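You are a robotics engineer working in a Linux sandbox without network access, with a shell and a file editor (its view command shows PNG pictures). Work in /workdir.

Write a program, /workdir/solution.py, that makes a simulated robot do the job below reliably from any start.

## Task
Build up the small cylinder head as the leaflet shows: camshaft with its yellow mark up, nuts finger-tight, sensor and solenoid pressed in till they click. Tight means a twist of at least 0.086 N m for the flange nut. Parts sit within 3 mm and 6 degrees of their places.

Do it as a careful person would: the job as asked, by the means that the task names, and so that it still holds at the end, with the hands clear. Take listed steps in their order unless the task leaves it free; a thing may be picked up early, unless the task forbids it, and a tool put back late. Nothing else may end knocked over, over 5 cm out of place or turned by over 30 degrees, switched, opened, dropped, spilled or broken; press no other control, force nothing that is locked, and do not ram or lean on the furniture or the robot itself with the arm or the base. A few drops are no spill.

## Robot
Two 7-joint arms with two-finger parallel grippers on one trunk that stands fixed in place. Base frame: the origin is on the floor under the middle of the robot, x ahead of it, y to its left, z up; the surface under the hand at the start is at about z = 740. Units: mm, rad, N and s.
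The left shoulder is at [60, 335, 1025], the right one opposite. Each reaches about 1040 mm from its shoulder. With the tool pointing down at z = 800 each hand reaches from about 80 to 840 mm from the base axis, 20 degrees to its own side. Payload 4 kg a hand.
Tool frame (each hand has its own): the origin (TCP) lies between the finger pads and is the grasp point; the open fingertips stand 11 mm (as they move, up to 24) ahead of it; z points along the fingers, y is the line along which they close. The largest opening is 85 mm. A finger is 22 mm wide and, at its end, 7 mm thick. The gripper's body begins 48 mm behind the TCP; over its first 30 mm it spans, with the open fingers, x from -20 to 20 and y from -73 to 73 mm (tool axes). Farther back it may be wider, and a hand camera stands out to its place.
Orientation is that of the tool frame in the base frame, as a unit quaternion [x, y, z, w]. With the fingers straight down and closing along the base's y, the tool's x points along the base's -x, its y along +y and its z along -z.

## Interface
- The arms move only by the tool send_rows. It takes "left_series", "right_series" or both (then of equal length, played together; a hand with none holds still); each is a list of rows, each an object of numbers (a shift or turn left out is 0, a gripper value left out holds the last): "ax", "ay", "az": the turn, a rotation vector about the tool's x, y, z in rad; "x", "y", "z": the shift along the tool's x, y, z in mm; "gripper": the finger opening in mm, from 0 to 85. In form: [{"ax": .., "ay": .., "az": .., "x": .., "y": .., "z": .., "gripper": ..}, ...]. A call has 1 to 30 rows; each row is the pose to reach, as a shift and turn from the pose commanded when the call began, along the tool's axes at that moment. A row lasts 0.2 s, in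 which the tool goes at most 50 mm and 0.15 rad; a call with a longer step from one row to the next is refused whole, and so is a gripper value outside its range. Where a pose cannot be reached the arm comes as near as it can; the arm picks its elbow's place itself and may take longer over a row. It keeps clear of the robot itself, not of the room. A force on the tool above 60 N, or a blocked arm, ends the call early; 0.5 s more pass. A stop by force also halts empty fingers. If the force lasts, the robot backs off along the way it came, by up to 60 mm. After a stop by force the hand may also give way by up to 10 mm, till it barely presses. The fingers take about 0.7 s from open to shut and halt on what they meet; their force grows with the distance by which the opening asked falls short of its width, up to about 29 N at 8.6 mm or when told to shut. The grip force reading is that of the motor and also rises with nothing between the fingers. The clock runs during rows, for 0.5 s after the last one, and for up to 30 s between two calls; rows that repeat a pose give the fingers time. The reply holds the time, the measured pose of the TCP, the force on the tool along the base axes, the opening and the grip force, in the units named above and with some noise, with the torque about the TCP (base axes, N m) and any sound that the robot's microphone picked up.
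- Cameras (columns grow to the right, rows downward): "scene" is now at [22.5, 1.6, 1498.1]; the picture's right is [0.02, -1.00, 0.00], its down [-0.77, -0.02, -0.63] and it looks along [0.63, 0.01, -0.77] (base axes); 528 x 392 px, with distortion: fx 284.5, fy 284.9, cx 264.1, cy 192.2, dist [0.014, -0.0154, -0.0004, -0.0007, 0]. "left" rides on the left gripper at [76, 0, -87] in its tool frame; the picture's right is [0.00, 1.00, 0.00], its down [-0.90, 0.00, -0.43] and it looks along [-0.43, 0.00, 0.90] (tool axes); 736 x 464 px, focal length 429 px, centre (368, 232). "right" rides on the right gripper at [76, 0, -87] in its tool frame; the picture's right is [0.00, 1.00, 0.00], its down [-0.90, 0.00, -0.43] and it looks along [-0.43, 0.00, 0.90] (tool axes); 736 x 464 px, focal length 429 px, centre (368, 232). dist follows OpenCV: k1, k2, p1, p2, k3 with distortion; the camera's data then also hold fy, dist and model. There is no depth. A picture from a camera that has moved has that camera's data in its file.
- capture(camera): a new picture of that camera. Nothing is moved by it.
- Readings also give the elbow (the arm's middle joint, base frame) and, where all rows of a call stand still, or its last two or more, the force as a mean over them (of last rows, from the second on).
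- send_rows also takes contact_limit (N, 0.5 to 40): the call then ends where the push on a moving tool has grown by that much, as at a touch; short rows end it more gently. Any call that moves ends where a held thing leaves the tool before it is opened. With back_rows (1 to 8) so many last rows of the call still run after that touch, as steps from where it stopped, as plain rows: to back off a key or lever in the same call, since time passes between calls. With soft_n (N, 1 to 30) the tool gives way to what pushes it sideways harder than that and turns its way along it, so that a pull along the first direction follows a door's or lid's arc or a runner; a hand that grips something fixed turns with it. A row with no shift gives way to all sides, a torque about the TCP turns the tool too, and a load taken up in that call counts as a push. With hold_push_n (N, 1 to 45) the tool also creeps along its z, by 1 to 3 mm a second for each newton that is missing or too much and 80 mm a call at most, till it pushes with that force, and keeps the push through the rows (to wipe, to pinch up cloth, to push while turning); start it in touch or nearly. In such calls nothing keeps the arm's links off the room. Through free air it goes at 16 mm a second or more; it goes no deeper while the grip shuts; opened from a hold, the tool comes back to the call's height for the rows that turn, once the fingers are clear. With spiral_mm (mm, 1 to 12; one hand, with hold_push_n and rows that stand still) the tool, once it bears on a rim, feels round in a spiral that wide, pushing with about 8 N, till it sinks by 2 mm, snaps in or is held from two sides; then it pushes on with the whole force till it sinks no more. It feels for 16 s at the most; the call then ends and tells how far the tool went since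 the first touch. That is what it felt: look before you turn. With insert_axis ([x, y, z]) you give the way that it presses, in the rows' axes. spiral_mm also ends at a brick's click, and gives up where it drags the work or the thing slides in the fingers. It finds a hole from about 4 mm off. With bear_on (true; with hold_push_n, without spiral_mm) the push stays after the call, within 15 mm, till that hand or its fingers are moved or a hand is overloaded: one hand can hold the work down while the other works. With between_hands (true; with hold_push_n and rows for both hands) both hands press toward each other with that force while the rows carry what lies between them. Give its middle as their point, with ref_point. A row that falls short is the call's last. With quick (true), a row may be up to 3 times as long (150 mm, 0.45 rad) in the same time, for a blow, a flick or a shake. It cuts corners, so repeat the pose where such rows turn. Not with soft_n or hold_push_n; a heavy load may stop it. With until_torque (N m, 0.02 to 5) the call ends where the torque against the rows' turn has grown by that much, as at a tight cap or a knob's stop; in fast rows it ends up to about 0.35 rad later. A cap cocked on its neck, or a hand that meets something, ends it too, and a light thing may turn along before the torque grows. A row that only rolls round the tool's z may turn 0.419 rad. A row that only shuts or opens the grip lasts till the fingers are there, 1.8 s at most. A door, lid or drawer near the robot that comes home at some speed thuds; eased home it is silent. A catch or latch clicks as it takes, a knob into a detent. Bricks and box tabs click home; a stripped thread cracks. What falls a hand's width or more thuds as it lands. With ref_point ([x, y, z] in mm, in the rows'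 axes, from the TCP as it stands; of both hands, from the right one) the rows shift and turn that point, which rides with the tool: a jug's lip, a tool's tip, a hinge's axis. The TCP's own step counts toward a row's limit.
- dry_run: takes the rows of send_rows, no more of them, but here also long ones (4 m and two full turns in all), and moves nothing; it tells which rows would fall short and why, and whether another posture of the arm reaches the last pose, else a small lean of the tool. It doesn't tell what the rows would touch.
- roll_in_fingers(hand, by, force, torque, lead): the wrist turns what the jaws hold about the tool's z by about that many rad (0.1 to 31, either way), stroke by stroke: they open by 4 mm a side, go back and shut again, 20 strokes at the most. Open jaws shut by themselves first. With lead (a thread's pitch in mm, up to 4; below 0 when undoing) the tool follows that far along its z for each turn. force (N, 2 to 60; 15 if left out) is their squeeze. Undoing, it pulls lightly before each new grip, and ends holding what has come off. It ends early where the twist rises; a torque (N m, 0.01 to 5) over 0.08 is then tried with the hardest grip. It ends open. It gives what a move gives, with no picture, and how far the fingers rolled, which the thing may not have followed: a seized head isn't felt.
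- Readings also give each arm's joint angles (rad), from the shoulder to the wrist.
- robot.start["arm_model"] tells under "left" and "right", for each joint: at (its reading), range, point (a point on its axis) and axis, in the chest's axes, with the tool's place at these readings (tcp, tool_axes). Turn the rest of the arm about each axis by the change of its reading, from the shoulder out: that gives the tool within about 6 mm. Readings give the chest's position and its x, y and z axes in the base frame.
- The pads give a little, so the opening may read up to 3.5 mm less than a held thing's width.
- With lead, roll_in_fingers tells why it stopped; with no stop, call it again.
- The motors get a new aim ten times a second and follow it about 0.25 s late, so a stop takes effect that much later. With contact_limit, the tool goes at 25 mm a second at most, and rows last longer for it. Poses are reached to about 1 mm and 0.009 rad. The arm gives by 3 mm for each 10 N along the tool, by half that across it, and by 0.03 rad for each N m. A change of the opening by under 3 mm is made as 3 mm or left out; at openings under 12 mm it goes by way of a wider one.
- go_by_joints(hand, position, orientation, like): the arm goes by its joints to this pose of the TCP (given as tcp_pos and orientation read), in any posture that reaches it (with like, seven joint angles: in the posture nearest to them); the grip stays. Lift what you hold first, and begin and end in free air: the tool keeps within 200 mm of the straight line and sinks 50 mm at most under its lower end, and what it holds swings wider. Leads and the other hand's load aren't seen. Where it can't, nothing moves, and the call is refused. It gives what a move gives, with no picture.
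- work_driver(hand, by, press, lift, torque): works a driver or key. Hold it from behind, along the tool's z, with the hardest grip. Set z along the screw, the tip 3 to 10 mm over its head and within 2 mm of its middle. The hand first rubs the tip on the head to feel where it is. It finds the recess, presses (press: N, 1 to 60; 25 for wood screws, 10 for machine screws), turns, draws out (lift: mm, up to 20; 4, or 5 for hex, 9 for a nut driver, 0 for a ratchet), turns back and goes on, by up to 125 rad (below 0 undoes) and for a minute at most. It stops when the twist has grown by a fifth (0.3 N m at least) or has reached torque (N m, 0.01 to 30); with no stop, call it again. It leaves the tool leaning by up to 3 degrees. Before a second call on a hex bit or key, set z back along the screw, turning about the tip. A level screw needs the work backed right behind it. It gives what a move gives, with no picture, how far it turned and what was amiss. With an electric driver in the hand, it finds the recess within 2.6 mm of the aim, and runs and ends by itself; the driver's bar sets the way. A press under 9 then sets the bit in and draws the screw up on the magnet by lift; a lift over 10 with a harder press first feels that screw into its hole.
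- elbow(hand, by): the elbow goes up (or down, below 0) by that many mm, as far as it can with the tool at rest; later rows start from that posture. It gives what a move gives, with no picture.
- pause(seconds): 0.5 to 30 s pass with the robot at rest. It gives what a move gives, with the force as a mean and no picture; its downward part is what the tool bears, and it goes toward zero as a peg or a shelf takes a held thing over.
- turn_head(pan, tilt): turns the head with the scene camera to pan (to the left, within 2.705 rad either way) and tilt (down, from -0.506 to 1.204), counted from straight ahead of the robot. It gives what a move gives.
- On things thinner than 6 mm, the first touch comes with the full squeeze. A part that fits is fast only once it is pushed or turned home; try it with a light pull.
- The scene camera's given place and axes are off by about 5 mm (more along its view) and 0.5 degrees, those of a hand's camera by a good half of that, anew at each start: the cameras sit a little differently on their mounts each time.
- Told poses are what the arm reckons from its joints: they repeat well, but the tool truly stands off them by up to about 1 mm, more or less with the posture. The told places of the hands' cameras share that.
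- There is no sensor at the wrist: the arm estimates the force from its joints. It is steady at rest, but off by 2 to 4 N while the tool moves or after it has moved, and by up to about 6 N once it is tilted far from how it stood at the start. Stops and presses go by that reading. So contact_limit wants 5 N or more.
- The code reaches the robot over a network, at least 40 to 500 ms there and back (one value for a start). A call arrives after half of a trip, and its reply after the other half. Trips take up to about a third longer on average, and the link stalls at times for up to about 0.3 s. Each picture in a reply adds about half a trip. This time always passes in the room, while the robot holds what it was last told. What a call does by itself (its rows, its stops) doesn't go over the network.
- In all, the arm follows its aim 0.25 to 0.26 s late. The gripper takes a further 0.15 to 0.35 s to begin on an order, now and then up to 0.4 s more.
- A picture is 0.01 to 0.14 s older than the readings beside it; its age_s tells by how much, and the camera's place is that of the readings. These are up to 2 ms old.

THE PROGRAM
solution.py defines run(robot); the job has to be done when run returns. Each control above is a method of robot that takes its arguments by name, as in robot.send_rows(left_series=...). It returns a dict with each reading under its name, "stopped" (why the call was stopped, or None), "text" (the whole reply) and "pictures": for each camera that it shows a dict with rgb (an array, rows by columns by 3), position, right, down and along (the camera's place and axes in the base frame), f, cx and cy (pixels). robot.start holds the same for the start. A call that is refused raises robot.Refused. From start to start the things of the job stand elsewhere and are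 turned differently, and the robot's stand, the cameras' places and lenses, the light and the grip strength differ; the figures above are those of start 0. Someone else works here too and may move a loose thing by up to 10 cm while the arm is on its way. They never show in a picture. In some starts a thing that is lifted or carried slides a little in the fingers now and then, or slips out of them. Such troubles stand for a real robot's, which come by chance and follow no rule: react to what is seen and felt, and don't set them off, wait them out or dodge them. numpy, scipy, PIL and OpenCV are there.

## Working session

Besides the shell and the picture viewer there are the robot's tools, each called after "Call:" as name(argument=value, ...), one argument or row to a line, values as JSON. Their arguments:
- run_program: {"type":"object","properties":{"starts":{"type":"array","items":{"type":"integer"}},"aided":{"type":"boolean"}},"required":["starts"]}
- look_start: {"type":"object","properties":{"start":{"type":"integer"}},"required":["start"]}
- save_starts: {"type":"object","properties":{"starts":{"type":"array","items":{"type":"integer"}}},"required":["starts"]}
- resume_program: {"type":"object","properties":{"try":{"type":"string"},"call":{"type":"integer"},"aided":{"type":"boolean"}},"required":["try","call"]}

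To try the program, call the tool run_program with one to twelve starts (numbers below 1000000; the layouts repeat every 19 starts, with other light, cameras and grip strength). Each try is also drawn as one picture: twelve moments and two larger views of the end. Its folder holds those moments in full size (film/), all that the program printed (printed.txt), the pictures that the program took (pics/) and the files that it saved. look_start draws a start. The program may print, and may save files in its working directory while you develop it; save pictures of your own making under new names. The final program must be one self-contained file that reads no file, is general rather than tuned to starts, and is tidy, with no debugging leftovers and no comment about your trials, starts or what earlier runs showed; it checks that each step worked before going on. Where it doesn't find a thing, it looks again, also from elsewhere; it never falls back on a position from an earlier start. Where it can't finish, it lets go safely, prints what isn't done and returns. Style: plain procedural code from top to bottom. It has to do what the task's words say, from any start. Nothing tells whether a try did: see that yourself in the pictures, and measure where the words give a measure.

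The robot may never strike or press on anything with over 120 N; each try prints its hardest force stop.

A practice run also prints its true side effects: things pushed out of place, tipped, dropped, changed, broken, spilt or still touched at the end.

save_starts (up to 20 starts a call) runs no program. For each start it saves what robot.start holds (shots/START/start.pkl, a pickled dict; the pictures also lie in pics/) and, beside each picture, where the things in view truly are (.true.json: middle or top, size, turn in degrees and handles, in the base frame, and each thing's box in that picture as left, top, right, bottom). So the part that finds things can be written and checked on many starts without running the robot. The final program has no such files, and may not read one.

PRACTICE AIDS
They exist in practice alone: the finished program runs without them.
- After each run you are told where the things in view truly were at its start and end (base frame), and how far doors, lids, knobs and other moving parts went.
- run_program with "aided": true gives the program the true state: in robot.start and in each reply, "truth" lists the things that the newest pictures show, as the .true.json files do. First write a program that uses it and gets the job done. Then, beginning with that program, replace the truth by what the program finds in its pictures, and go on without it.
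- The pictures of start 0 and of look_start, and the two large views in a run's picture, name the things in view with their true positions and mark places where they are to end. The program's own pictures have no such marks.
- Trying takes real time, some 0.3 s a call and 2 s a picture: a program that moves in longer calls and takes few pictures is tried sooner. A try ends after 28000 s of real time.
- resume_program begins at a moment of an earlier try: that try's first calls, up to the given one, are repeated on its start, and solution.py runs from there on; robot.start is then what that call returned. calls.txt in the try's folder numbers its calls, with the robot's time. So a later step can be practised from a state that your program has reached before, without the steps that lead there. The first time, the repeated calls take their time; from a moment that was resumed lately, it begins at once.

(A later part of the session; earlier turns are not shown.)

Call:
run_program(
  starts=[109,108,111,103],
  aided=true,
)

```text
start 109: the program crashed; ended at 160 s after 57 calls; force stops 0; side effects: none; picture: runs/013_start109/film.png
truly, at the start (base frame, mm): small cylinder head middle [607.0, 159.0, 804.0], turned -135.0 degrees; bucket tappet middle [689.0, 11.0, 752.0], turned 120.0 degrees; bucket tappet middle [622.0, -53.0, 752.0], turned 57.0 degrees; bucket tappet middle [619.0, -315.0, 752.0], turned 135.0 degrees; bucket tappet middle [733.0, -191.0, 752.0], turned -116.0 degrees; short camshaft middle [694.0, 450.0, 785.0], turned -94.0 degrees; camshaft bearing cap middle [462.0, 385.0, 750.0], turned -151.0 degrees; camshaft bearing cap middle [507.0, 309.0, 750.0], turned 95.0 degrees; flange nut middle [708.0, -313.0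, 746.0], turned 122.0 degrees; flange nut middle [551.0, -307.0, 746.0], turned -4.0 degrees; flange nut middle [888.0, -213.0, 746.0], turned -165.0 degrees; flange nut middle [689.0, -69.0, 746.0], turned 116.0 degrees; cam sensor middle [762.0, -42.0, 753.0], turned 61.0 degrees; oil solenoid middle [787.0, 135.0, 752.0], turned 12.0 degrees; sensor stand middle [805.0, -109.0, 755.0], turned -73.0 degrees
truly, at the end (base frame, mm): small cylinder head middle [607.0, 159.0, 804.0], turned -135.0 degrees; bucket tappet middle [689.0, 11.0, 752.0], turned 120.0 degrees; bucket tappet middle [622.0, -53.0, 752.0], turned 57.0 degrees; bucket tappet middle [560.0, 92.0, 810.0], turned 92.0 degrees; bucket tappet middle [733.0, -191.0, 752.0], turned -116.0 degrees; short camshaft middle [694.0, 450.0, 785.0], turned -94.0 degrees; camshaft bearing cap middle [462.0, 385.0, 750.0], turned -151.0 degrees; camshaft bearing cap middle [507.0, 309.0, 750.0], turned 95.0 degrees; flange nut middle [689.0, -69.0, 746.0], turned 116.0 degrees; cam sensor middle [762.0, -42.0, 753.0], turned 61.0 degrees; sensor stand middle [805.0, -109.0, 755.0], turned -73.0 degrees; camshaft rest middle [693.0, 435.0, 763.0], turned -94.0 degrees; leaflet middle [971.0, 153.0, 849.0], turned -83.0 degrees
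Traceback (most recent call last):
  File "solution.py", line 1914, in run
    work_on(kinds)
    ~~~~~~~^^^^^^^
  File "solution.py", line 1895, in work_on
    finish(thing)
    ~~~~~~^^^^^^^
  File "solution.py", line 1775, in finish
    there = sits_right(thing, [take_shot(hand)])
  File "solution.py", line 1767, in sits_right
    dev("   inspect", thing["kind"], len(shots), pose[:3, 3] - thing["pose"][:3, 3], score, dev_truth(thing["kind"], centre_of(thing)))  # dev
                                                                                            ~~~~~~~~~^^^^^^^^^^^^^^^^^^^^^^^^^^^^^^^^^
  File "solution.py", line 1958, in dev_truth
    T=[t for t in ((_LOG[-1]['truth'] if _LOG else None) or []) if _KIND[t['name']]==kind]
                                                                   ^^^^^
NameError: name '_KIND' is not defined

start 108: the program crashed; ended at 131 s after 55 calls; force stops 0; side effects: none; picture: runs/013_start108/film.png
truly, at the start (base frame, mm): small cylinder head middle [604.0, -36.0, 804.0], turned -76.0 degrees; bucket tappet middle [785.0, -331.0, 752.0], turned -142.0 degrees; bucket tappet middle [478.0, -343.0, 752.0], turned -26.0 degrees; bucket tappet middle [561.0, -205.0, 752.0], turned -178.0 degrees; bucket tappet middle [496.0, -154.0, 752.0], turned -136.0 degrees; short camshaft middle [504.0, 231.0, 785.0], turned -86.0 degrees; camshaft bearing cap middle [597.0, 186.0, 750.0], turned 121.0 degrees; camshaft bearing cap middle [409.0, -18.0, 750.0], turned -86.0 degrees; flange nut middle [450.0, -271.0, 746.0], turned -13.0 degrees; flange nut middle [476.0, -59.0, 746.0], turned -8.0 degrees; flange nut middle [616.0, -426.0, 746.0], turned -87.0 degrees; flange nut middle [532.0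, -482.0, 746.0], turned -154.0 degrees; cam sensor middle [421.0, -207.0, 752.0], turned -83.0 degrees; oil solenoid middle [604.0, -295.0, 758.0], turned 42.0 degrees; sensor stand middle [622.0, -300.0, 755.0], turned -101.0 degrees; camshaft rest middle [505.0, 216.0, 763.0], turned -86.0 degrees
truly, at the end (base frame, mm): small cylinder head middle [604.0, -36.0, 804.0], turned -76.0 degrees; bucket tappet middle [785.0, -331.0, 752.0], turned -142.0 degrees; bucket tappet middle [478.0, -343.0, 752.0], turned -26.0 degrees; bucket tappet middle [611.0, -5.0, 810.0], turned -120.0 degrees; bucket tappet middle [496.0, -154.0, 752.0], turned -136.0 degrees; short camshaft middle [504.0, 231.0, 785.0], turned -86.0 degrees; camshaft bearing cap middle [597.0, 186.0, 750.0], turned 121.0 degrees; camshaft bearing cap middle [409.0, -18.0, 750.0], turned -86.0 degrees; flange nut middle [476.0, -59.0, 746.0], turned -8.0 degrees; cam sensor middle [421.0, -207.0, 752.0], turned -83.0 degrees; oil solenoid middle [604.0, -295.0, 758.0], turned 42.0 degrees; leaflet middle [871.0, -44.0, 849.0], turned -81.0 degrees; camshaft rest middle [505.0, 216.0, 763.0], turned -86.0 degrees; sensor stand middle [622.0, -300.0, 755.0], turned -101.0 degrees
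Traceback (most recent call last):
  File "solution.py", line 1914, in run
    work_on(kinds)
    ~~~~~~~^^^^^^^
  File "solution.py", line 1895, in work_on
    finish(thing)
    ~~~~~~^^^^^^^
  File "solution.py", line 1775, in finish
    there = sits_right(thing, [take_shot(hand)])
  File "solution.py", line 1767, in sits_right
    dev("   inspect", thing["kind"], len(shots), pose[:3, 3] - thing["pose"][:3, 3], score, dev_truth(thing["kind"], centre_of(thing)))  # dev
                                                                                            ~~~~~~~~~^^^^^^^^^^^^^^^^^^^^^^^^^^^^^^^^^
  File "solution.py", line 1958, in dev_truth
    T=[t for t in ((_LOG[-1]['truth'] if _LOG else None) or []) if _KIND[t['name']]==kind]
                                                                   ^^^^^
NameError: name '_KIND' is not defined

start 111: the program crashed; ended at 139 s after 53 calls; force stops 0; side effects: none; picture: runs/013_start111/film.png
truly, at the start (base frame, mm): small cylinder head middle [533.0, -32.0, 804.0], turned -78.0 degrees; bucket tappet middle [419.0, -12.0, 752.0], turned -177.0 degrees; bucket tappet middle [727.0, -297.0, 752.0], turned -84.0 degrees; bucket tappet middle [541.0, -315.0, 752.0], turned 43.0 degrees; bucket tappet middle [446.0, -362.0, 752.0], turned -140.0 degrees; short camshaft middle [449.0, 294.0, 785.0], turned -90.0 degrees; camshaft bearing cap middle [676.0, 354.0, 750.0], turned 136.0 degrees; camshaft bearing cap middle [595.0, 159.0, 750.0], turned -142.0 degrees; flange nut middle [714.0, -206.0, 746.0], turned 97.0 degrees; flange nut middle [435.0, -317.0, 746.0], turned -144.0 degrees; flange nut middle [664.0, -100.0, 746.0], turned -9.0 degrees; flange nut middle [695.0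, -422.0, 746.0], turned 97.0 degrees; cam sensor middle [530.0, -224.0, 752.0], turned -10.0 degrees; oil solenoid middle [481.0, -234.0, 752.0], turned 111.0 degrees; camshaft rest middle [449.0, 279.0, 763.0], turned -90.0 degrees; sensor stand middle [648.0, -284.0, 755.0], turned -83.0 degrees
truly, at the end (base frame, mm): small cylinder head middle [533.0, -32.0, 804.0], turned -78.0 degrees; bucket tappet middle [419.0, -12.0, 752.0], turned -177.0 degrees; bucket tappet middle [727.0, -297.0, 752.0], turned -84.0 degrees; bucket tappet middle [541.0, -315.0, 752.0], turned 43.0 degrees; bucket tappet middle [540.0, -1.0, 810.0], turned -126.0 degrees; short camshaft middle [449.0, 294.0, 785.0], turned -90.0 degrees; camshaft bearing cap middle [676.0, 354.0, 750.0], turned 136.0 degrees; camshaft bearing cap middle [595.0, 159.0, 750.0], turned -142.0 degrees; flange nut middle [664.0, -100.0, 746.0], turned -9.0 degrees; cam sensor middle [530.0, -224.0, 752.0], turned -10.0 degrees; oil solenoid middle [481.0, -234.0, 752.0], turned 111.0 degrees; leaflet middle [845.0, 91.0, 849.0], turned -88.0 degrees; camshaft rest middle [449.0, 279.0, 763.0], turned -90.0 degrees; sensor stand middle [648.0, -284.0, 755.0], turned -83.0 degrees
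Traceback (most recent call last):
  File "solution.py", line 1914, in run
    work_on(kinds)
    ~~~~~~~^^^^^^^
  File "solution.py", line 1895, in work_on
    finish(thing)
    ~~~~~~^^^^^^^
  File "solution.py", line 1775, in finish
    there = sits_right(thing, [take_shot(hand)])
  File "solution.py", line 1767, in sits_right
    dev("   inspect", thing["kind"], len(shots), pose[:3, 3] - thing["pose"][:3, 3], score, dev_truth(thing["kind"], centre_of(thing)))  # dev
                                                                                            ~~~~~~~~~^^^^^^^^^^^^^^^^^^^^^^^^^^^^^^^^^
  File "solution.py", line 1958, in dev_truth
    T=[t for t in ((_LOG[-1]['truth'] if _LOG else None) or []) if _KIND[t['name']]==kind]
                                                                   ^^^^^
NameError: name '_KIND' is not defined

start 103: the program crashed; ended at 134 s after 59 calls; force stops 0; side effects: none; picture: runs/013_start103/film.png
truly, at the start (base frame, mm): small cylinder head middle [628.0, 49.0, 804.0], turned 111.0 degrees; bucket tappet middle [517.0, -77.0, 752.0], turned -89.0 degrees; bucket tappet middle [735.0, -88.0, 752.0], turned 16.0 degrees; bucket tappet middle [695.0, -376.0, 752.0], turned 170.0 degrees; bucket tappet middle [628.0, -183.0, 752.0], turned -174.0 degrees; short camshaft middle [582.0, 309.0, 785.0], turned -76.0 degrees; camshaft bearing cap middle [484.0, 407.0, 750.0], turned 177.0 degrees; camshaft bearing cap middle [431.0, 124.0, 750.0], turned -53.0 degrees; flange nut middle [618.0, -128.0, 746.0], turned -158.0 degrees; flange nut middle [574.0, -149.0, 746.0], turned 102.0 degrees; flange nut middle [535.0, -161.0, 746.0], turned -147.0 degrees; flange nut middle [688.0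, -258.0, 746.0], turned -34.0 degrees; cam sensor middle [843.0, -220.0, 752.0], turned -59.0 degrees; oil solenoid middle [694.0, -475.0, 752.0], turned -165.0 degrees; camshaft rest middle [585.0, 294.0, 763.0], turned -76.0 degrees; sensor stand middle [762.0, -239.0, 755.0], turned -76.0 degrees
truly, at the end (base frame, mm): small cylinder head middle [628.0, 49.0, 804.0], turned 111.0 degrees; bucket tappet middle [517.0, -77.0, 752.0], turned -89.0 degrees; bucket tappet middle [735.0, -88.0, 752.0], turned 16.0 degrees; bucket tappet middle [644.0, -31.0, 810.0], turned -138.0 degrees; bucket tappet middle [628.0, -183.0, 752.0], turned -174.0 degrees; short camshaft middle [582.0, 309.0, 785.0], turned -76.0 degrees; camshaft bearing cap middle [484.0, 407.0, 750.0], turned 177.0 degrees; camshaft bearing cap middle [431.0, 124.0, 750.0], turned -53.0 degrees; flange nut middle [618.0, -128.0, 746.0], turned -158.0 degrees; flange nut middle [574.0, -149.0, 746.0], turned 102.0 degrees; flange nut middle [535.0, -161.0, 746.0], turned -147.0 degrees; flange nut middle [688.0, -258.0, 746.0], turned -34.0 degrees; cam sensor middle [843.0, -220.0, 752.0], turned -59.0 degrees; oil solenoid middle [694.0, -475.0, 752.0], turned -165.0 degrees; leaflet middle [892.0, 69.0, 849.0], turned -76.0 degrees; sensor stand middle [762.0, -239.0, 755.0], turned -76.0 degrees
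Traceback (most recent call last):
  File "solution.py", line 1914, in run
    work_on(kinds)
    ~~~~~~~^^^^^^^
  File "solution.py", line 1895, in work_on
    finish(thing)
    ~~~~~~^^^^^^^
  File "solution.py", line 1775, in finish
    there = sits_right(thing, [take_shot(hand)])
  File "solution.py", line 1767, in sits_right
    dev("   inspect", thing["kind"], len(shots), pose[:3, 3] - thing["pose"][:3, 3], score, dev_truth(thing["kind"], centre_of(thing)))  # dev
                                                                                            ~~~~~~~~~^^^^^^^^^^^^^^^^^^^^^^^^^^^^^^^^^
  File "solution.py", line 1958, in dev_truth
    T=[t for t in ((_LOG[-1]['truth'] if _LOG else None) or []) if _KIND[t['name']]==kind]
                                                                   ^^^^^
NameError: name '_KIND' is not defined
```

```bash
cd /workdir/dev; ls; cat build.sh; cat devlib.py; head -5 ex7.py; cat ex8.py; wc -l s*.py
```

```text
base0.py
base1.py
build.sh
bundle.py
devlib.py
ed.py
ex1.py
ex2.py
ex3.py
ex4.py
ex5.py
ex6.py
ex7.py
ex8.py
fit_fing.py
fit_head.py
fit_head2.py
fit_parts.py
head_fit.pkl
head_fit2.pkl
mont.py
off.py
s1_shapes.py
s2_sight.py
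s3_find.py
s3_hunt.py
s4_motion.py
s5_plan.py
s6_look.py
s7_handle.py
s8_main.py
tests
tools.py
#!/bin/sh
# build.sh [extra main file]
cd /workdir/dev; cat s[0-9]_*.py devlib.py $1 > ../solution.py; python3 -m py_compile ../solution.py
import pickle as _pk, copy as _cp, traceback as _tb
_N=[0]; _LOG=[]; _OUT=[]
def _f(a):
    if isinstance(a,np.ndarray) and a.shape==(4,4): return '<%s %s>'%(_f(a[:3,3]),_f(np.degrees(Rotation.from_matrix(a[:3,:3]).as_euler('ZYX'))))
    if isinstance(a,(np.ndarray,list,tuple)) and len(a) and not isinstance(a[0],str): return '['+' '.join(_f(v) for v in a)+']'
    if isinstance(a,(float,np.floating)): return ('%.2f'%a).rstrip('0').rstrip('.')
    return str(a)
def dev(*a):
    t='%6.1f '%(STATE['reply']['time'] if STATE['reply'] else 0)+' '.join(_f(v) for v in a)
    if STATE['robot'] is None: print(t)
    else: open('log.txt','a').write(t+'\n')
def dev_shot(hand,reply={}):
    _N[0]+=1
    _LOG.append(dict(n=_N[0],hand=hand,gap=finger_gap(hand),**_cp.deepcopy(dict(arms=ARMS,things=THINGS)),time=STATE['reply']['time'],truth=reply.get('truth'),bare=np.packbits(BARE)))
    dev('      shot',_N[0]-1,hand)
    _pk.dump(_LOG,open('shots.pkl','wb'))
_STD=('time','left_','right_','chest','head pan','left joints allow','right joints allow','stopped')
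def dev_extra(r): return ' | '.join(l for l in r['text'].split('\n') if not l.startswith(_STD))
def dev_state(h):
    r=STATE['reply']; return 'p=%s F=%s T=%s gap=%s gf=%s j7=%s'%(_f(r[h+'_tcp_pos']),_f(r[h+'_force']),_f(r[h+'_wrist_torque']),r[h+'_finger_gap'],r[h+'_grip_force'],r[h+'_joint angles'][6] if h+'_joint angles' in r else list(r))

_DROP={'at':None}
def dev_drop(hand,path):
    f=_DROP['at']
    k=f(hand,path) if f else None
    if k is None: return False
    k=int(np.clip(k,0,len(path)-1)); a=max(0,k-8)
    if a and not follow(hand,path[:a]): return True
    seg=(path+[path[-1]]*3)[a:k+3]; rows=rows_for(hand,seg); w=min(85,finger_gap(hand)+9)
    for r in rows[hand+'_series'][max(0,k-a-1):]: r['gripper']=w
    dev('DEVDROP',ARMS[hand]['held']['kind'],k,len(path),path[k]@ARMS[hand]['in_hand'])
    note_reply(hand,STATE['robot'].send_rows(**rows)); set_fingers(hand,w)
    return True

def dev_truth(kind,place):
    T=[t for t in ((_LOG[-1]['truth'] if _LOG else None) or []) if _KIND[t['name']]==kind]
    if not T: return ''
    t=min(T,key=lambda t:norm(t['centre']-place)); return 'true %s tilt %s'%(_f(t['centre']),t['tilt'])
def dev_twist(hand): pass
def dev_end():
    if the('head'):
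        p=the('head')['pose'][:3,3]; look_down(hand_near(p),p,330,kinds=())
        for t in _LOG[-1]['truth'] or []:
            if _KIND[t['name']] in SEATS: dev('END',_KIND[t['name']],apply(inv(the('head')['pose']),t['centre']).round(),t['tilt'])
_KIND={'small cylinder head':'head','bucket tappet':'tappet','short camshaft':'camshaft','camshaft bearing cap':'cap','flange nut':'nut','cam sensor':'sensor','oil solenoid':'solenoid','sensor stand':'stand','camshaft rest':'rest','leaflet':'leaflet'}
def look_round(point):
    hand = min(HANDS, key=lambda h: posture(h, pointing(np.add(point, [0, 0, 150]), pi))[0] - 0.1 * ARMS[h]["side"] * np.sign(point[1]))
    outwards, maps, shots = heading(np.array(point[:2]) - ARMS[hand]["shoulder"][:2]), obstacles(), []
    make_way_for(hand)
def dev_twist(hand):
    if _DROP.get('twisted',0)>=2: return
    _DROP['twisted']=_DROP.get('twisted',0)+1
    set_fingers(hand,0); t0=tool_pose(hand); out=[]
    for k in range(8):
        r=note_reply(hand,STATE['robot'].send_rows(**{hand+'_series':[{'az':0.015*(k>0)}]*3}))
        out.append((np.degrees(heading((inv(t0)@tool_pose(hand))[:3,0])),r[hand+'_wrist_torque'][2],finger_gap(hand)))
        if abs(out[-1][1]-out[0][1])>0.3: break
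    dev('TWIST',out)
  216 s1_shapes.py
  285 s2_sight.py
  219 s3_find.py
  128 s3_hunt.py
  164 s4_motion.py
  292 s5_plan.py
  179 s6_look.py
  336 s7_handle.py
  103 s8_main.py
 1922 total
```

```bash
cd /workdir/dev; head -1 ex7.py >> devlib.py; cat s1_shapes.py s2_sight.py
```

```text
"""Builds up the small cylinder head: tappets, camshaft, caps, nuts, solenoid and sensor.

Every thing is found by laying its drawn edges over the hand cameras' pictures. Each part is
measured again in the fingers, set into its place by feel and then checked by sight.
Poses are 4 x 4 matrices in the base frame; lengths are in mm, angles in rad.
"""
from functools import cache
from itertools import product

import cv2
import numpy as np
from numpy import pi
from numpy.linalg import inv, norm
from scipy.spatial.transform import Rotation

# ---------------------------------------------------------------- poses

TABLE = 740.0
HANDS = ("left", "right")


def shift(x=0.0, y=0.0, z=0.0):
    pose = np.eye(4)
    pose[:3, 3] = x, y, z
    return pose


def turn(x=0.0, y=0.0, z=0.0):
    pose = np.eye(4)
    pose[:3, :3] = Rotation.from_rotvec([x, y, z]).as_matrix()
    return pose


def apply(pose, points):
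    return np.asarray(points, float) @ pose[:3, :3].T + pose[:3, 3]


def pointing(point, yaw, tilt=0.0, roll=0.0):
    """Tool pose with the fingers down and the camera looking towards yaw; tilt leans them that way."""
    return shift(*point) @ turn(z=yaw) @ turn(y=-tilt) @ turn(x=roll) @ turn(y=pi)


def angles_of(pose):
    yaw, pitch, roll = Rotation.from_matrix((pose @ turn(y=pi))[:3, :3]).as_euler("ZYX")
    return np.array([yaw, -pitch, roll])


def heading(vector):
    return np.arctan2(vector[1], vector[0])


def wrap(angle):
    return (angle + pi) % (2 * pi) - pi


def angle_between(a, b):
    return np.arccos(np.clip(a @ b / norm(a) / norm(b), -1, 1))


def cross(a, b):
    return np.array([a[1] * b[2] - a[2] * b[1], a[2] * b[0] - a[0] * b[2], a[0] * b[1] - a[1] * b[0]])


# ---------------------------------------------------------------- shapes of the things
# A shape has solids (upright rods and blocks), the edges that show in a picture, and the rods
# whose side outlines show.

def rod(z0, z1, radius, x=0.0, y=0.0):
    return {"round": True, "middle": np.array([x, y, (z0 + z1) / 2]),
            "half": np.array([radius, radius, (z1 - z0) / 2])}


def block(x0, x1, y0, y1, z0, z1):
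    low, high = np.array([x0, y0, z0], float), np.array([x1, y1, z1], float)
    return {"round": False, "middle": (low + high) / 2, "half": np.abs(high - low) / 2}


def ring(z, radius, x=0.0, y=0.0, pitch=1.5):
    a = np.linspace(0, 2 * pi, max(16, int(2 * pi * radius / pitch)), endpoint=False) + 0.03
    return np.stack([x + radius * np.cos(a), y + radius * np.sin(a), z + 0 * a, -np.sin(a), np.cos(a), 0 * a], 1)


def line(a, b, pitch=1.5):
    a, b = np.array(a, float), np.array(b, float)
    count = max(2, int(norm(b - a) / pitch))
    points = a + (b - a) * (np.arange(count)[:, None] + 0.5) / count
    return np.hstack([points, np.tile((b - a) / norm(b - a), (count, 1))])


def chain(corners, pitch=1.5):
    return np.vstack([line(a, b, pitch) for a, b in zip(corners, corners[1:])])


def rectangle(x0, x1, y0, y1, z, pitch=1.5):
    return chain([(x0, y0, z), (x1, y0, z), (x1, y1, z), (x0, y1, z), (x0, y0, z)], pitch)


def corners_of(solid):
    """Points whose hull is the solid."""
    if solid["round"]:
        around = [(np.cos(a), np.sin(a)) for a in np.arange(12) * pi / 6]
    else:
        around = [(-1, -1), (-1, 1), (1, 1), (1, -1)]
    return solid["middle"] + solid["half"] * np.array([(x, y, z) for x, y in around for z in (-1, 1)])


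def shape(solids, edges, outlined=()):
    corners, edges = np.vstack([corners_of(solid) for solid in solids]), np.vstack(edges)
    return {"solids": list(solids), "edges": edges, "outlined": list(outlined), "corners": corners,
            "points": np.vstack([edges[:, :3], corners]), "middle": (corners.min(0) + corners.max(0)) / 2}


def stepped(steps, more_solids=(), more_edges=(), pitch=1.5):
    """A turned part from its steps (from, to, radius)."""
    rods = [rod(*step) for step in steps]
    rings = [ring(z, radius, pitch=pitch) for z0, z1, radius in steps for z in (z0, z1)]
    return shape(rods + list(more_solids), rings + list(more_edges), rods)


def plug_shape(length):
    return stepped([(1.15, 15.45, 8.26), (15.45, 17.55, 8.44), (17.55, 23, 8.26), (23, 26, 12.42),
                    (26, length - 12, 11.35), (length - 11, length, 7.35)],
                   [rod(0, 2, 6.9), rod(26, length - 11, 10.4)], [ring(0, 6.9), ring(length - 11, 10.4, pitch=3)])


# The head's frame: x along the camshaft, towards the sensor's corner; z up from the table.
CAM_Y, CAM_Z, CAP_TOP, STUD_TOP, TUB_FLOOR, PORT_TOP = 14.0, 99.0, 119.0, 127.0, 58, 84.0
BORES = [(x, CAM_Y) for x in (-81, -29, 29, 81)]
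SADDLES = [(x, CAM_Y) for x in (-55, 55)]
STUDS = [(x, y + side) for x, y in SADDLES for side in (-24, 24)]
PORTS = {"solenoid": (-5, -43), "sensor": (88, -43)}
BOLT_HOLES = [(90, 48), (0, 48), (-90, 48), (40, -43), (-88, -43)]
HEXAGON = [(7.6 * np.cos(a), 7.6 * np.sin(a)) for a in np.arange(7) * pi / 3]
PLUG_LENGTH = {"solenoid": 68.0, "sensor": 56.0}

SHAPES = {
    "head": shape(
        [block(-112, 112, -66, 66, 0, TUB_FLOOR), block(-116, 116, -66, 70, 0, 50)]
        + [block(-112, 112, 60 * s, 66 * s, TUB_FLOOR, 63) for s in (-1, 1)]
        + [block(106 * s, 112 * s, -66, 66, TUB_FLOOR, 63) for s in (-1, 1)]
        + [rod(TUB_FLOOR, 70.5, 18.4, x, y) for x, y in BORES]
        + [rod(TUB_FLOOR, 82.6, 12.7, x, y) for x, y in PORTS.values()]
        + [block(x - 9, x + 9, y - 33, y + 33, TUB_FLOOR, CAM_Z) for x, y in SADDLES]
        + [rod(CAM_Z, STUD_TOP, 3.9, x, y) for x, y in STUDS],
        [rectangle(-111.9, 111.9, -65.9, 65.9, 63, 4)]
        + [ring(60, radius, x, y) for x, y in BOLT_HOLES for radius in (5.05, 9)]
        + [ring(z, radius, x, y, 3) for x, y in BORES for z, radius in ((71.7, 18.45), (70.5, 15.15))]
        + [ring(z, radius, x, y, 2) for x, y in PORTS.values() for z, radius in ((83.7, 12.7), (82.6, 8.55))]
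        + [rectangle(x - 9.1, x + 9.1, y + 12.1 * s, y + 33.1 * s, CAM_Z, 4) for x, y in SADDLES for s in (-1, 1)]
        + [ring(STUD_TOP, 2.8, x, y) for x, y in STUDS]),
    "tappet": stepped([(0.9, 22.9, 15)], [rod(0, 24, 14.2)], [ring(24, 14.2, pitch=1)], pitch=2),
    # The camshaft's z runs along it, away from the flange; its x points to the yellow mark.
    "camshaft": stepped(
        [(-129.5, -118, 20.8), (-118, -87, 11.5), (-68.8, -66, 15.5), (-66, -44, 11.9), (-44, -41.2, 15.5),
         (-23, 23, 11.5), (46.4, 63.6, 11.9), (87, 99.7, 11.5)],
        [rod(-118, 99, 11.4)] + [rod(z - 6, z + 6, 16) for z in (-81, -29, 29, 81)]
        + [rod(z - 6, z + 6, 10, y=y) for z, y in ((-81, -12.5), (-29, 12.5), (29, -12.5), (81, 12.5))],
        [ring(z + side, 16, pitch=2.5) for z in (-81, -29, 29, 81) for side in (-6.1, 6.1)], pitch=2.5),
    "cap": shape(
        [block(-9, 9, -24, 24, 0, 19.6)] + [rod(0, 19.4, 9.1, y=y) for y in (-24, 24)],
        [ring(z, radius, y=y, pitch=1.2) for y in (-24, 24) for z, radius in ((20, 4.38), (19.3, 9.1), (0, 4.38), (0, 9.1))]
        + [line([x, -15, 19.6], [x, 15, 19.6], 1.2) for x in (-9.07, 9.07)]
        + [chain([(x, 12 * np.cos(a), 12 * np.sin(a)) for a in np.linspace(0, pi, 13)]) for x in (-9.07, 9.07)]),
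    "nut": shape([rod(0, 0.8, 8.48), rod(0, 12, 6.75)],
                 [ring(12, 4.2, pitch=0.8), ring(0, 4.2, pitch=0.8), ring(0.2, 8.48, pitch=1)]
                 + [chain([(x, y, z) for x, y in HEXAGON], 0.9) for z in (2.1, 12)]
                 + [line((x, y, 2.5), (x, y, 11.5), 1.2) for x, y in HEXAGON[1:]]),
    "solenoid": plug_shape(PLUG_LENGTH["solenoid"]),
    "sensor": plug_shape(PLUG_LENGTH["sensor"]),
    "stand": shape([block(-60, 60, -25, 25, 0, 6)] + [rod(6, 31, 12.6, x) for x in (-35, 35)],
                   [rectangle(-60, 60, -25, 25, 6, 3)] + [ring(31, r, x) for x in (-35, 35) for r in (9, 12.6)]),
    "rest": shape([block(-85, 85, -35, 35, 0, 8)]
                  + [block(x - 6, x + 6, y - 6, y + 6, 8, 46) for x in (-55, 55) for y in (-24, 24)],
                  [rectangle(-85, 85, -35, 35, 8, 3)]),
    # The leaflet's frame lies in the middle of its lower edge; it leans back towards its y.
    "leaflet": shape(
        [block(-210, 210, y, 254, 0, 1.08 * y) for y in range(2, 203, 5)],
        [line([-210, 0, 2], [210, 0, 2], 4)] + [line([x, 0, 2], [x, 202, 218], 4) for x in (-210, 210)]),
}
FLANGE = stepped([(-129.5, -118, 20.8), (-118, -87, 11.5)])


def fingertip(gap):
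    """How far the fingertips stand ahead of the TCP at this opening."""
    return np.sqrt(57.5 ** 2 - (gap / 2 - 5.5) ** 2) - 33.1


def finger_pads(gap):
    tip = fingertip(gap)
    return [block(-11, 11, side * gap / 2, side * (gap / 2 + 7), tip - 38, tip) for side in (-1, 1)]


def gripper_solids(gap):
    tip = fingertip(gap)
    solids = [block(-20, 20, -42, 42, -100, -48), rod(-300, -100, 40), block(60, 101, -17, 17, -120, -80),
              block(35, 70, -8, 8, -130, -103), block(-56, -30, -17, 17, -123, -84),
              block(35, 82, -47, 47, -166, -143)]
    for side in (-1, 1):
        inner = side * gap / 2
        solids += [block(-8, 8, inner, inner + side * 13.5, tip - 38, tip - 6),
                   block(-14, 14, inner, inner + side * 33, tip - 60, tip - 42),
                   block(-19, 19, inner, inner + side * 17, tip - 60, tip - 36),
                   block(-19, 19, side * min(gap / 2, 10), side * (62 + gap / 6), -96, tip - 60)]
    return solids + finger_pads(gap)


def finger_edges(gap):
    tip, edges = fingertip(gap), []
    for side in (-1, 1):
        y = side * gap / 2
        edges += [line([-6, y, tip], [5, y, tip], 0.6), line([-10.9, y, tip - 6], [-10.9, y, tip - 30], 1),
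                  line([10.9, y + side * 6.7, tip - 5], [10.9, y + side * 6.7, tip - 12], 0.7),
                  line([9.6, y + side * 1.5, tip - 1.3], [9.6, y + side * 5.7, tip - 1.3], 0.4)]
    return np.vstack(edges)


# ---------------------------------------------------------------- what the program knows

CAMERA_LEAN = np.arctan2(0.4289, 0.9033)
CAMERA_IN_TOOL = shift(76, 0, -87) @ turn(y=-CAMERA_LEAN) @ turn(z=pi / 2)

STATE = {"robot": None, "reply": None, "snaps": 0}
ARMS = {hand: {"shoulder": np.array([60.0, 335.0 * side, 1025.0]), "side": side, "camera": CAMERA_IN_TOOL,
               "mount": np.eye(4), "held": None, "in_hand": None, "width": None} for hand, side in zip(HANDS, (1, -1))}
THINGS = []  # each has a kind, a pose (None while it is held) and, once it is in the head, a seat
MISSING = []  # the kind and the last known place of each part that has to be found anew
FAILED = []  # the hand and the tool's pose of each try that came to nothing
TABLE_GRID = np.stack(np.meshgrid(np.arange(150.0, 1050, 10), np.arange(-700.0, 700, 10), TABLE), -1)[:, :, 0]
BARE = np.zeros(TABLE_GRID.shape[:2], bool)  # where the table was last seen bare


def new_thing(kind, pose, score, fallen=False):
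    return {"kind": kind, "pose": pose, "score": score, "fallen": fallen, "seat": None, "done": False}


def forget(things):
    THINGS[:] = [thing for thing in THINGS if not any(thing is old for old in things)]


def of_kind(kind):
    return [thing for thing in THINGS if thing["kind"] == kind]


def the(kind):
    return next(iter(of_kind(kind)), None)


def placed(but=None):
    return [thing for thing in THINGS if thing["pose"] is not None and thing is not but]


def loose(kind):
    return [thing for thing in placed() if thing["kind"] == kind and thing["seat"] is None]


def tool_pose(hand):
    pose = shift(*STATE["reply"][hand + "_tcp_pos"])
    pose[:3, :3] = Rotation.from_quat(STATE["reply"][hand + "_orientation"]).as_matrix()
    return pose


def finger_gap(hand):
    return STATE["reply"][hand + "_finger_gap"]


# ---------------------------------------------------------------- pictures

def told_place(picture):
    told = shift(*picture["position"])
    told[:3, :3] = Rotation.from_matrix(np.stack([picture[k] for k in ("right", "down", "along")], 1)).as_matrix()
    return told


def shot_from(picture, hand, gap):
    """A hand camera's picture with all that is needed to measure in it."""
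    told = told_place(picture)
    colours = np.asarray(picture["rgb"], np.float32)
    shot = {"hand": hand, "gap": gap, "told": told, "tool": told @ inv(ARMS[hand]["camera"]), "f": picture["f"],
            "centre": np.array([picture["cx"], picture["cy"]]), "colours": cv2.GaussianBlur(colours, (0, 0), 0.7)}
    smooth = cv2.GaussianBlur(colours, (0, 0), 1.2)
    shot["slopes"] = np.stack([cv2.Sobel(smooth, -1, 1, 0), cv2.Sobel(smooth, -1, 0, 1)], 2) / 8
    covered = silhouette(shot, gripper_solids(gap), shot["tool"])
    if ARMS[hand]["held"]:
        covered |= silhouette(shot, SHAPES[ARMS[hand]["held"]["kind"]]["solids"], shot["tool"] @ ARMS[hand]["in_hand"])
    shot["covered"] = cv2.dilate(covered, np.ones((7, 7), np.uint8))
    return shot


def take_shot(hand):
    reply = STATE["robot"].capture(camera=hand)
    dev_shot(hand, reply)  # dev
    return shot_from(reply["pictures"][hand], hand, finger_gap(hand))


def camera_of(shot):
    return shot["told"] @ ARMS[shot["hand"]]["mount"]


def project(shot, points):
    local = apply(inv(camera_of(shot)), points)
    return local[..., :2] / np.maximum(local[..., 2:], 5.0) * shot["f"] + shot["centre"]


def on_level(shot, pixels, z):
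    """The points at height z that these pixels show."""
    camera = camera_of(shot)
    flat = (np.asarray(pixels, float) - shot["centre"]) / shot["f"]
    rays = flat @ camera[:3, :2].T + camera[:3, 2]
    return camera[:3, 3] + rays * (z - camera[2, 3]) / np.minimum(rays[..., 2:], -1e-3)


def silhouette(shot, solids, pose):
    mask = np.zeros(shot["colours"].shape[:2], np.uint8)
    for solid in solids:
        points = apply(pose, corners_of(solid))
        if apply(inv(camera_of(shot)), points)[:, 2].min() > 10:
            cv2.fillConvexPoly(mask, cv2.convexHull(np.round(project(shot, points)).astype(np.int32)), 1)
    return mask


def hidden(points, eye, solids):
    """Which points have one of the solids between them and the eye."""
    rays = eye - points
    rays[np.abs(rays) < 1e-6] = 1e-6
    result = np.zeros(len(points), bool)
    for solid in solids:
        start, half = points - solid["middle"], solid["half"] - 0.25
        a, b = (-half - start) / rays, (half - start) / rays
        enter, leave = np.minimum(a, b), np.maximum(a, b)
        if solid["round"]:
            speed, along = (rays[:, :2] ** 2).sum(1), (start[:, :2] * rays[:, :2]).sum(1)
            root = np.sqrt(np.maximum(along ** 2 - speed * ((start[:, :2] ** 2).sum(1) - half[0] ** 2), 0))
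            enter[:, 0], leave[:, 0] = (-along - root) / speed, (-along + root) / speed
        result |= np.maximum(enter.max(1), 0) < np.minimum(leave.min(1), 1)
    return result


def visible_edges(form, pose, shot, others=None):
    """The shape's edges that should show. Without others, it lies in the fingers and only they cover it."""
    eye = camera_of(shot)[:3, 3]
    local_eye, edges = apply(inv(pose), eye), [form["edges"]]
    for solid in form["outlined"]:
        towards, (radius, _, half) = (local_eye - solid["middle"])[:2], solid["half"]
        for side in (-1, 1):
            a = heading(towards) + side * np.arccos(min(1, radius / norm(towards)))
            point = solid["middle"] + [radius * np.cos(a), radius * np.sin(a), 0]
            edges.append(line(point - [0, 0, half], point + [0, 0, half]))
    edges = np.vstack(edges)
    points = apply(pose, edges[:, :3])
    pixels = project(shot, points)
    rows, columns = shot["covered"].shape
    shown = (pixels > 4).all(1) & (pixels < [columns - 5, rows - 5]).all(1)
    shown &= ~hidden(edges[:, :3], local_eye, form["solids"])
    if others is None:
        in_front = [(shot["tool"], finger_pads(shot["gap"] - 1.5))]
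    else:
        in_front = [(thing["pose"], SHAPES[thing["kind"]]["solids"]) for thing in others]
        shown &= sample(shot["covered"], pixels) == 0
    for place, solids in in_front:
        back = inv(place)
        shown[shown] = ~hidden(apply(back, points[shown]), apply(back, eye), solids)
    return edges[shown]


def sample(image, pixels):
    pixels = np.clip(np.round(pixels), 0, [image.shape[1] - 1, image.shape[0] - 1]).astype(int)
    return image[pixels[..., 1], pixels[..., 0]]


def in_picture(edges, pose, shot):
    """Edge points in the camera's frame, their pixels and the edges' normals there."""
    local = inv(camera_of(shot)) @ pose
    points, tangents = apply(local, edges[:, :3]), edges[:, 3:] @ local[:3, :3].T
    flat = points[:, :2] / points[:, 2:]
    normals = (tangents[:, :2] - flat * tangents[:, 2:])[:, ::-1] * [1, -1]
    return points, flat * shot["f"] + shot["centre"], normals / (norm(normals, axis=1, keepdims=True) + 1e-9)


def edge_equations(edges, pose, shot, reach):
    """For each edge point: how it moves with a twist in the camera's frame, how far off the
    picture's edge lies (within reach pixels), and how clear that edge is."""
    points, pixels, normals = in_picture(edges, pose, shot)
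    steps = np.arange(-reach - 1, reach + 1.01, 0.5)
    profiles = 0
    for aside in (-1, 0, 1):
        at = (pixels + aside * normals[:, ::-1] * [-1, 1])[:, None] + steps[:, None] * normals[:, None]
        profiles = profiles + cv2.remap(shot["colours"], at.astype(np.float32), None, cv2.INTER_LINEAR) / 3
    slope = norm(profiles[:, 2:] - profiles[:, :-2], axis=2) / np.sqrt(3)
    steps, before, here, after = steps[2:-2], slope[:, :-2], slope[:, 1:-1], slope[:, 2:]
    peaks = here * (here >= before) * (here > after) * np.exp(-0.5 * (steps / (0.6 * reach)) ** 2)
    pick = np.arange(len(edges)), peaks.argmax(1)
    a, b, c = before[pick], here[pick], after[pick]
    offsets = steps[pick[1]] + 0.25 * np.clip((a - c) / np.minimum(a - 2 * b + c, -1e-6), -1, 1)
    clarity = np.clip((b - 2) / 12, 0, 1) * (peaks.max(1) > 0)
    depth = points[:, 2:]
    gain = np.hstack([normals, -(normals * points[:, :2]).sum(1, keepdims=True) / depth]) * shot["f"] / depth
    return np.hstack([gain, np.cross(points, gain)]), offsets, clarity


def robust_step(matrix, offsets, clarity, reach, slack, so_far):
    """The least-squares step that heeds no stray edges and keeps within about the slack."""
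    step = np.zeros(len(slack))
    for scale in (reach, reach / 2, reach / 4, reach / 4):
        weights = 0.25 * clarity / (1 + ((offsets - matrix @ step) / max(scale, 0.5)) ** 2)
        step = np.linalg.solve((matrix.T * weights) @ matrix + np.diag(slack ** -2.0),
                               (matrix.T * weights) @ offsets - so_far / slack ** 2)
    return step


def twist_seen(frame, shot):
    """Turns a twist in this frame into one in the camera's frame."""
    local = inv(camera_of(shot)) @ frame
    axes = local[:3, :3]
    return np.block([[axes, np.cross(local[:3, 3], axes.T).T], [np.zeros((3, 3)), axes]])


def twisted(pose, frame, twist):
    return frame @ shift(*twist[:3]) @ turn(*twist[3:]) @ inv(frame) @ pose


def fit(form, pose, shots, slack, others=None, axes=np.eye(4), reaches=(4, 3, 2, 2)):
    """Lays the shape onto the pictures. Slack is how far it may shift along and turn about the
    axes. Gives the pose and the share of its edges that the pictures bear out."""
    slack, so_far = np.maximum(slack, 1e-5), np.zeros(6)
    for number, reach in enumerate(reaches):
        if number in (0, len(reaches) - 2):
            views = [(shot, visible_edges(form, pose, shot, others)) for shot in shots]
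        if sum(len(edges) for _, edges in views) < 25 * len(shots):
            return pose, 0.0
        frame, equations = axes.copy(), []
        frame[:3, 3] = apply(pose, form["middle"])
        for shot, edges in views:
            if len(edges):
                matrix, offsets, clarity = edge_equations(edges, pose, shot, reach)
                equations.append((matrix @ twist_seen(frame, shot), offsets, clarity))
        matrix, offsets, clarity = (np.concatenate(part) for part in zip(*equations))
        step = robust_step(matrix, offsets, clarity, reach, slack, so_far)
        pose, so_far = twisted(pose, frame, step), so_far + step
    return pose, float(np.mean(clarity * np.exp(-0.5 * ((offsets - matrix @ step) / 0.7) ** 2)))


def best_match(form, pose, moves, shot, others=None):
    """Tries these moves on the shape; gives the pose whose edges the picture shows best, and how well."""
    edges = visible_edges(form, pose, shot, others)
    if len(edges) < 25:
        return pose, 0.0
    edges, poses = edges[::1 + len(edges) // 250], moves @ pose
    normals = in_picture(edges, pose, shot)[2].astype(np.float32)
    pixels = project(shot, edges[:, :3] @ poses[:, :3, :3].transpose(0, 2, 1) + poses[:, None, :3, 3])
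    slopes = np.einsum("snac,na->snc", sample(shot["slopes"], pixels), normals)
    scores = np.minimum(norm(slopes, axis=2) / 20, 1).mean(1)
    return poses[scores.argmax()], float(scores.max())


def shifts(xs, ys, zs):
    """All the shifts by these amounts."""
    amounts = np.stack(np.meshgrid(xs, ys, zs), -1).reshape(-1, 3)
    moves = np.tile(np.eye(4), (len(amounts), 1, 1))
    moves[:, :3, 3] = amounts
    return moves


def slide(form, pose, shot, span, others):
    """Shifts the shape over the table, by up to span mm, to where it matches best."""
    pixel = norm(camera_of(shot)[:3, 3] - apply(pose, form["middle"])) / shot["f"]
    steps = np.linspace(-span, span, 2 * int(span / pixel / 1.5) + 1)
    return best_match(form, pose, shifts(steps, steps, 0), shot, others)


def calibrate(hand, shots, head):
    """Finds how the camera truly sits on the hand, from views of the head and of the fingers."""
    form, count = SHAPES["head"], len(shots)
    slack = np.r_[[5] * 3, [0.02] * 3, 30, 30, 1, 1e-3, 1e-3, 0.3, [0.3, 0.3, 0.3, 5e-4, 5e-4, 5e-4] * count]
    so_far = np.zeros(len(slack))
    for number, shot in enumerate(shots):
        pose = max((slide(form, head @ turn(z=a), shot, 17, []) for a in (-0.025, 0, 0.025)), key=lambda f: f[1])[0]
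        pose = fit(form, pose, [shot], (9, 9, 5, 0.01, 0.01, 0.1), [], reaches=(5, 4, 3, 2))[0]
        off = inv(head) @ pose
        so_far[12 + 6 * number:][:6] = np.r_[off[:3, 3], Rotation.from_matrix(off[:3, :3]).as_rotvec()]
    for attempt, reach in enumerate((3, 3, 4, 3, 2, 2)):
        equations = []
        for number, shot in enumerate(shots):
            own = slice(12 + 6 * number, 18 + 6 * number)
            pose = twisted(head, head, so_far[own])
            matrix, offsets, clarity = edge_equations(visible_edges(form, pose, shot, []), pose, shot, reach)
            rows = np.zeros((len(matrix), len(slack)))
            rows[:, :6] = -matrix
            rows[:, 6:12] = rows[:, own] = matrix @ twist_seen(head, shot)
            equations.append((rows, offsets, clarity))
            if attempt >= 2:
                edges = finger_edges(shot["gap"])
                matrix, offsets, clarity = edge_equations(edges, shot["tool"], shot, reach)
                equations.append((np.pad(-matrix, ((0, 0), (0, len(slack) - 6))), offsets, clarity))
        matrix, offsets, clarity = (np.concatenate(part) for part in zip(*equations))
        step = robust_step(matrix, offsets, clarity, reach, slack, so_far)
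        ARMS[hand]["mount"] = ARMS[hand]["mount"] @ shift(*step[:3]) @ turn(*step[3:6])
        head, so_far = twisted(head, head, step[6:12]), so_far + step
    dev("calibrated", hand, so_far[:3], np.degrees(so_far[3:6]), "head", head[:3, 3], np.degrees(heading(head[:3, 0])), "views", so_far[12:].reshape(-1, 6)[:, :3].ravel())  # dev
    return head, float(np.mean(clarity * np.exp(-0.5 * (offsets / 0.7) ** 2)))
```

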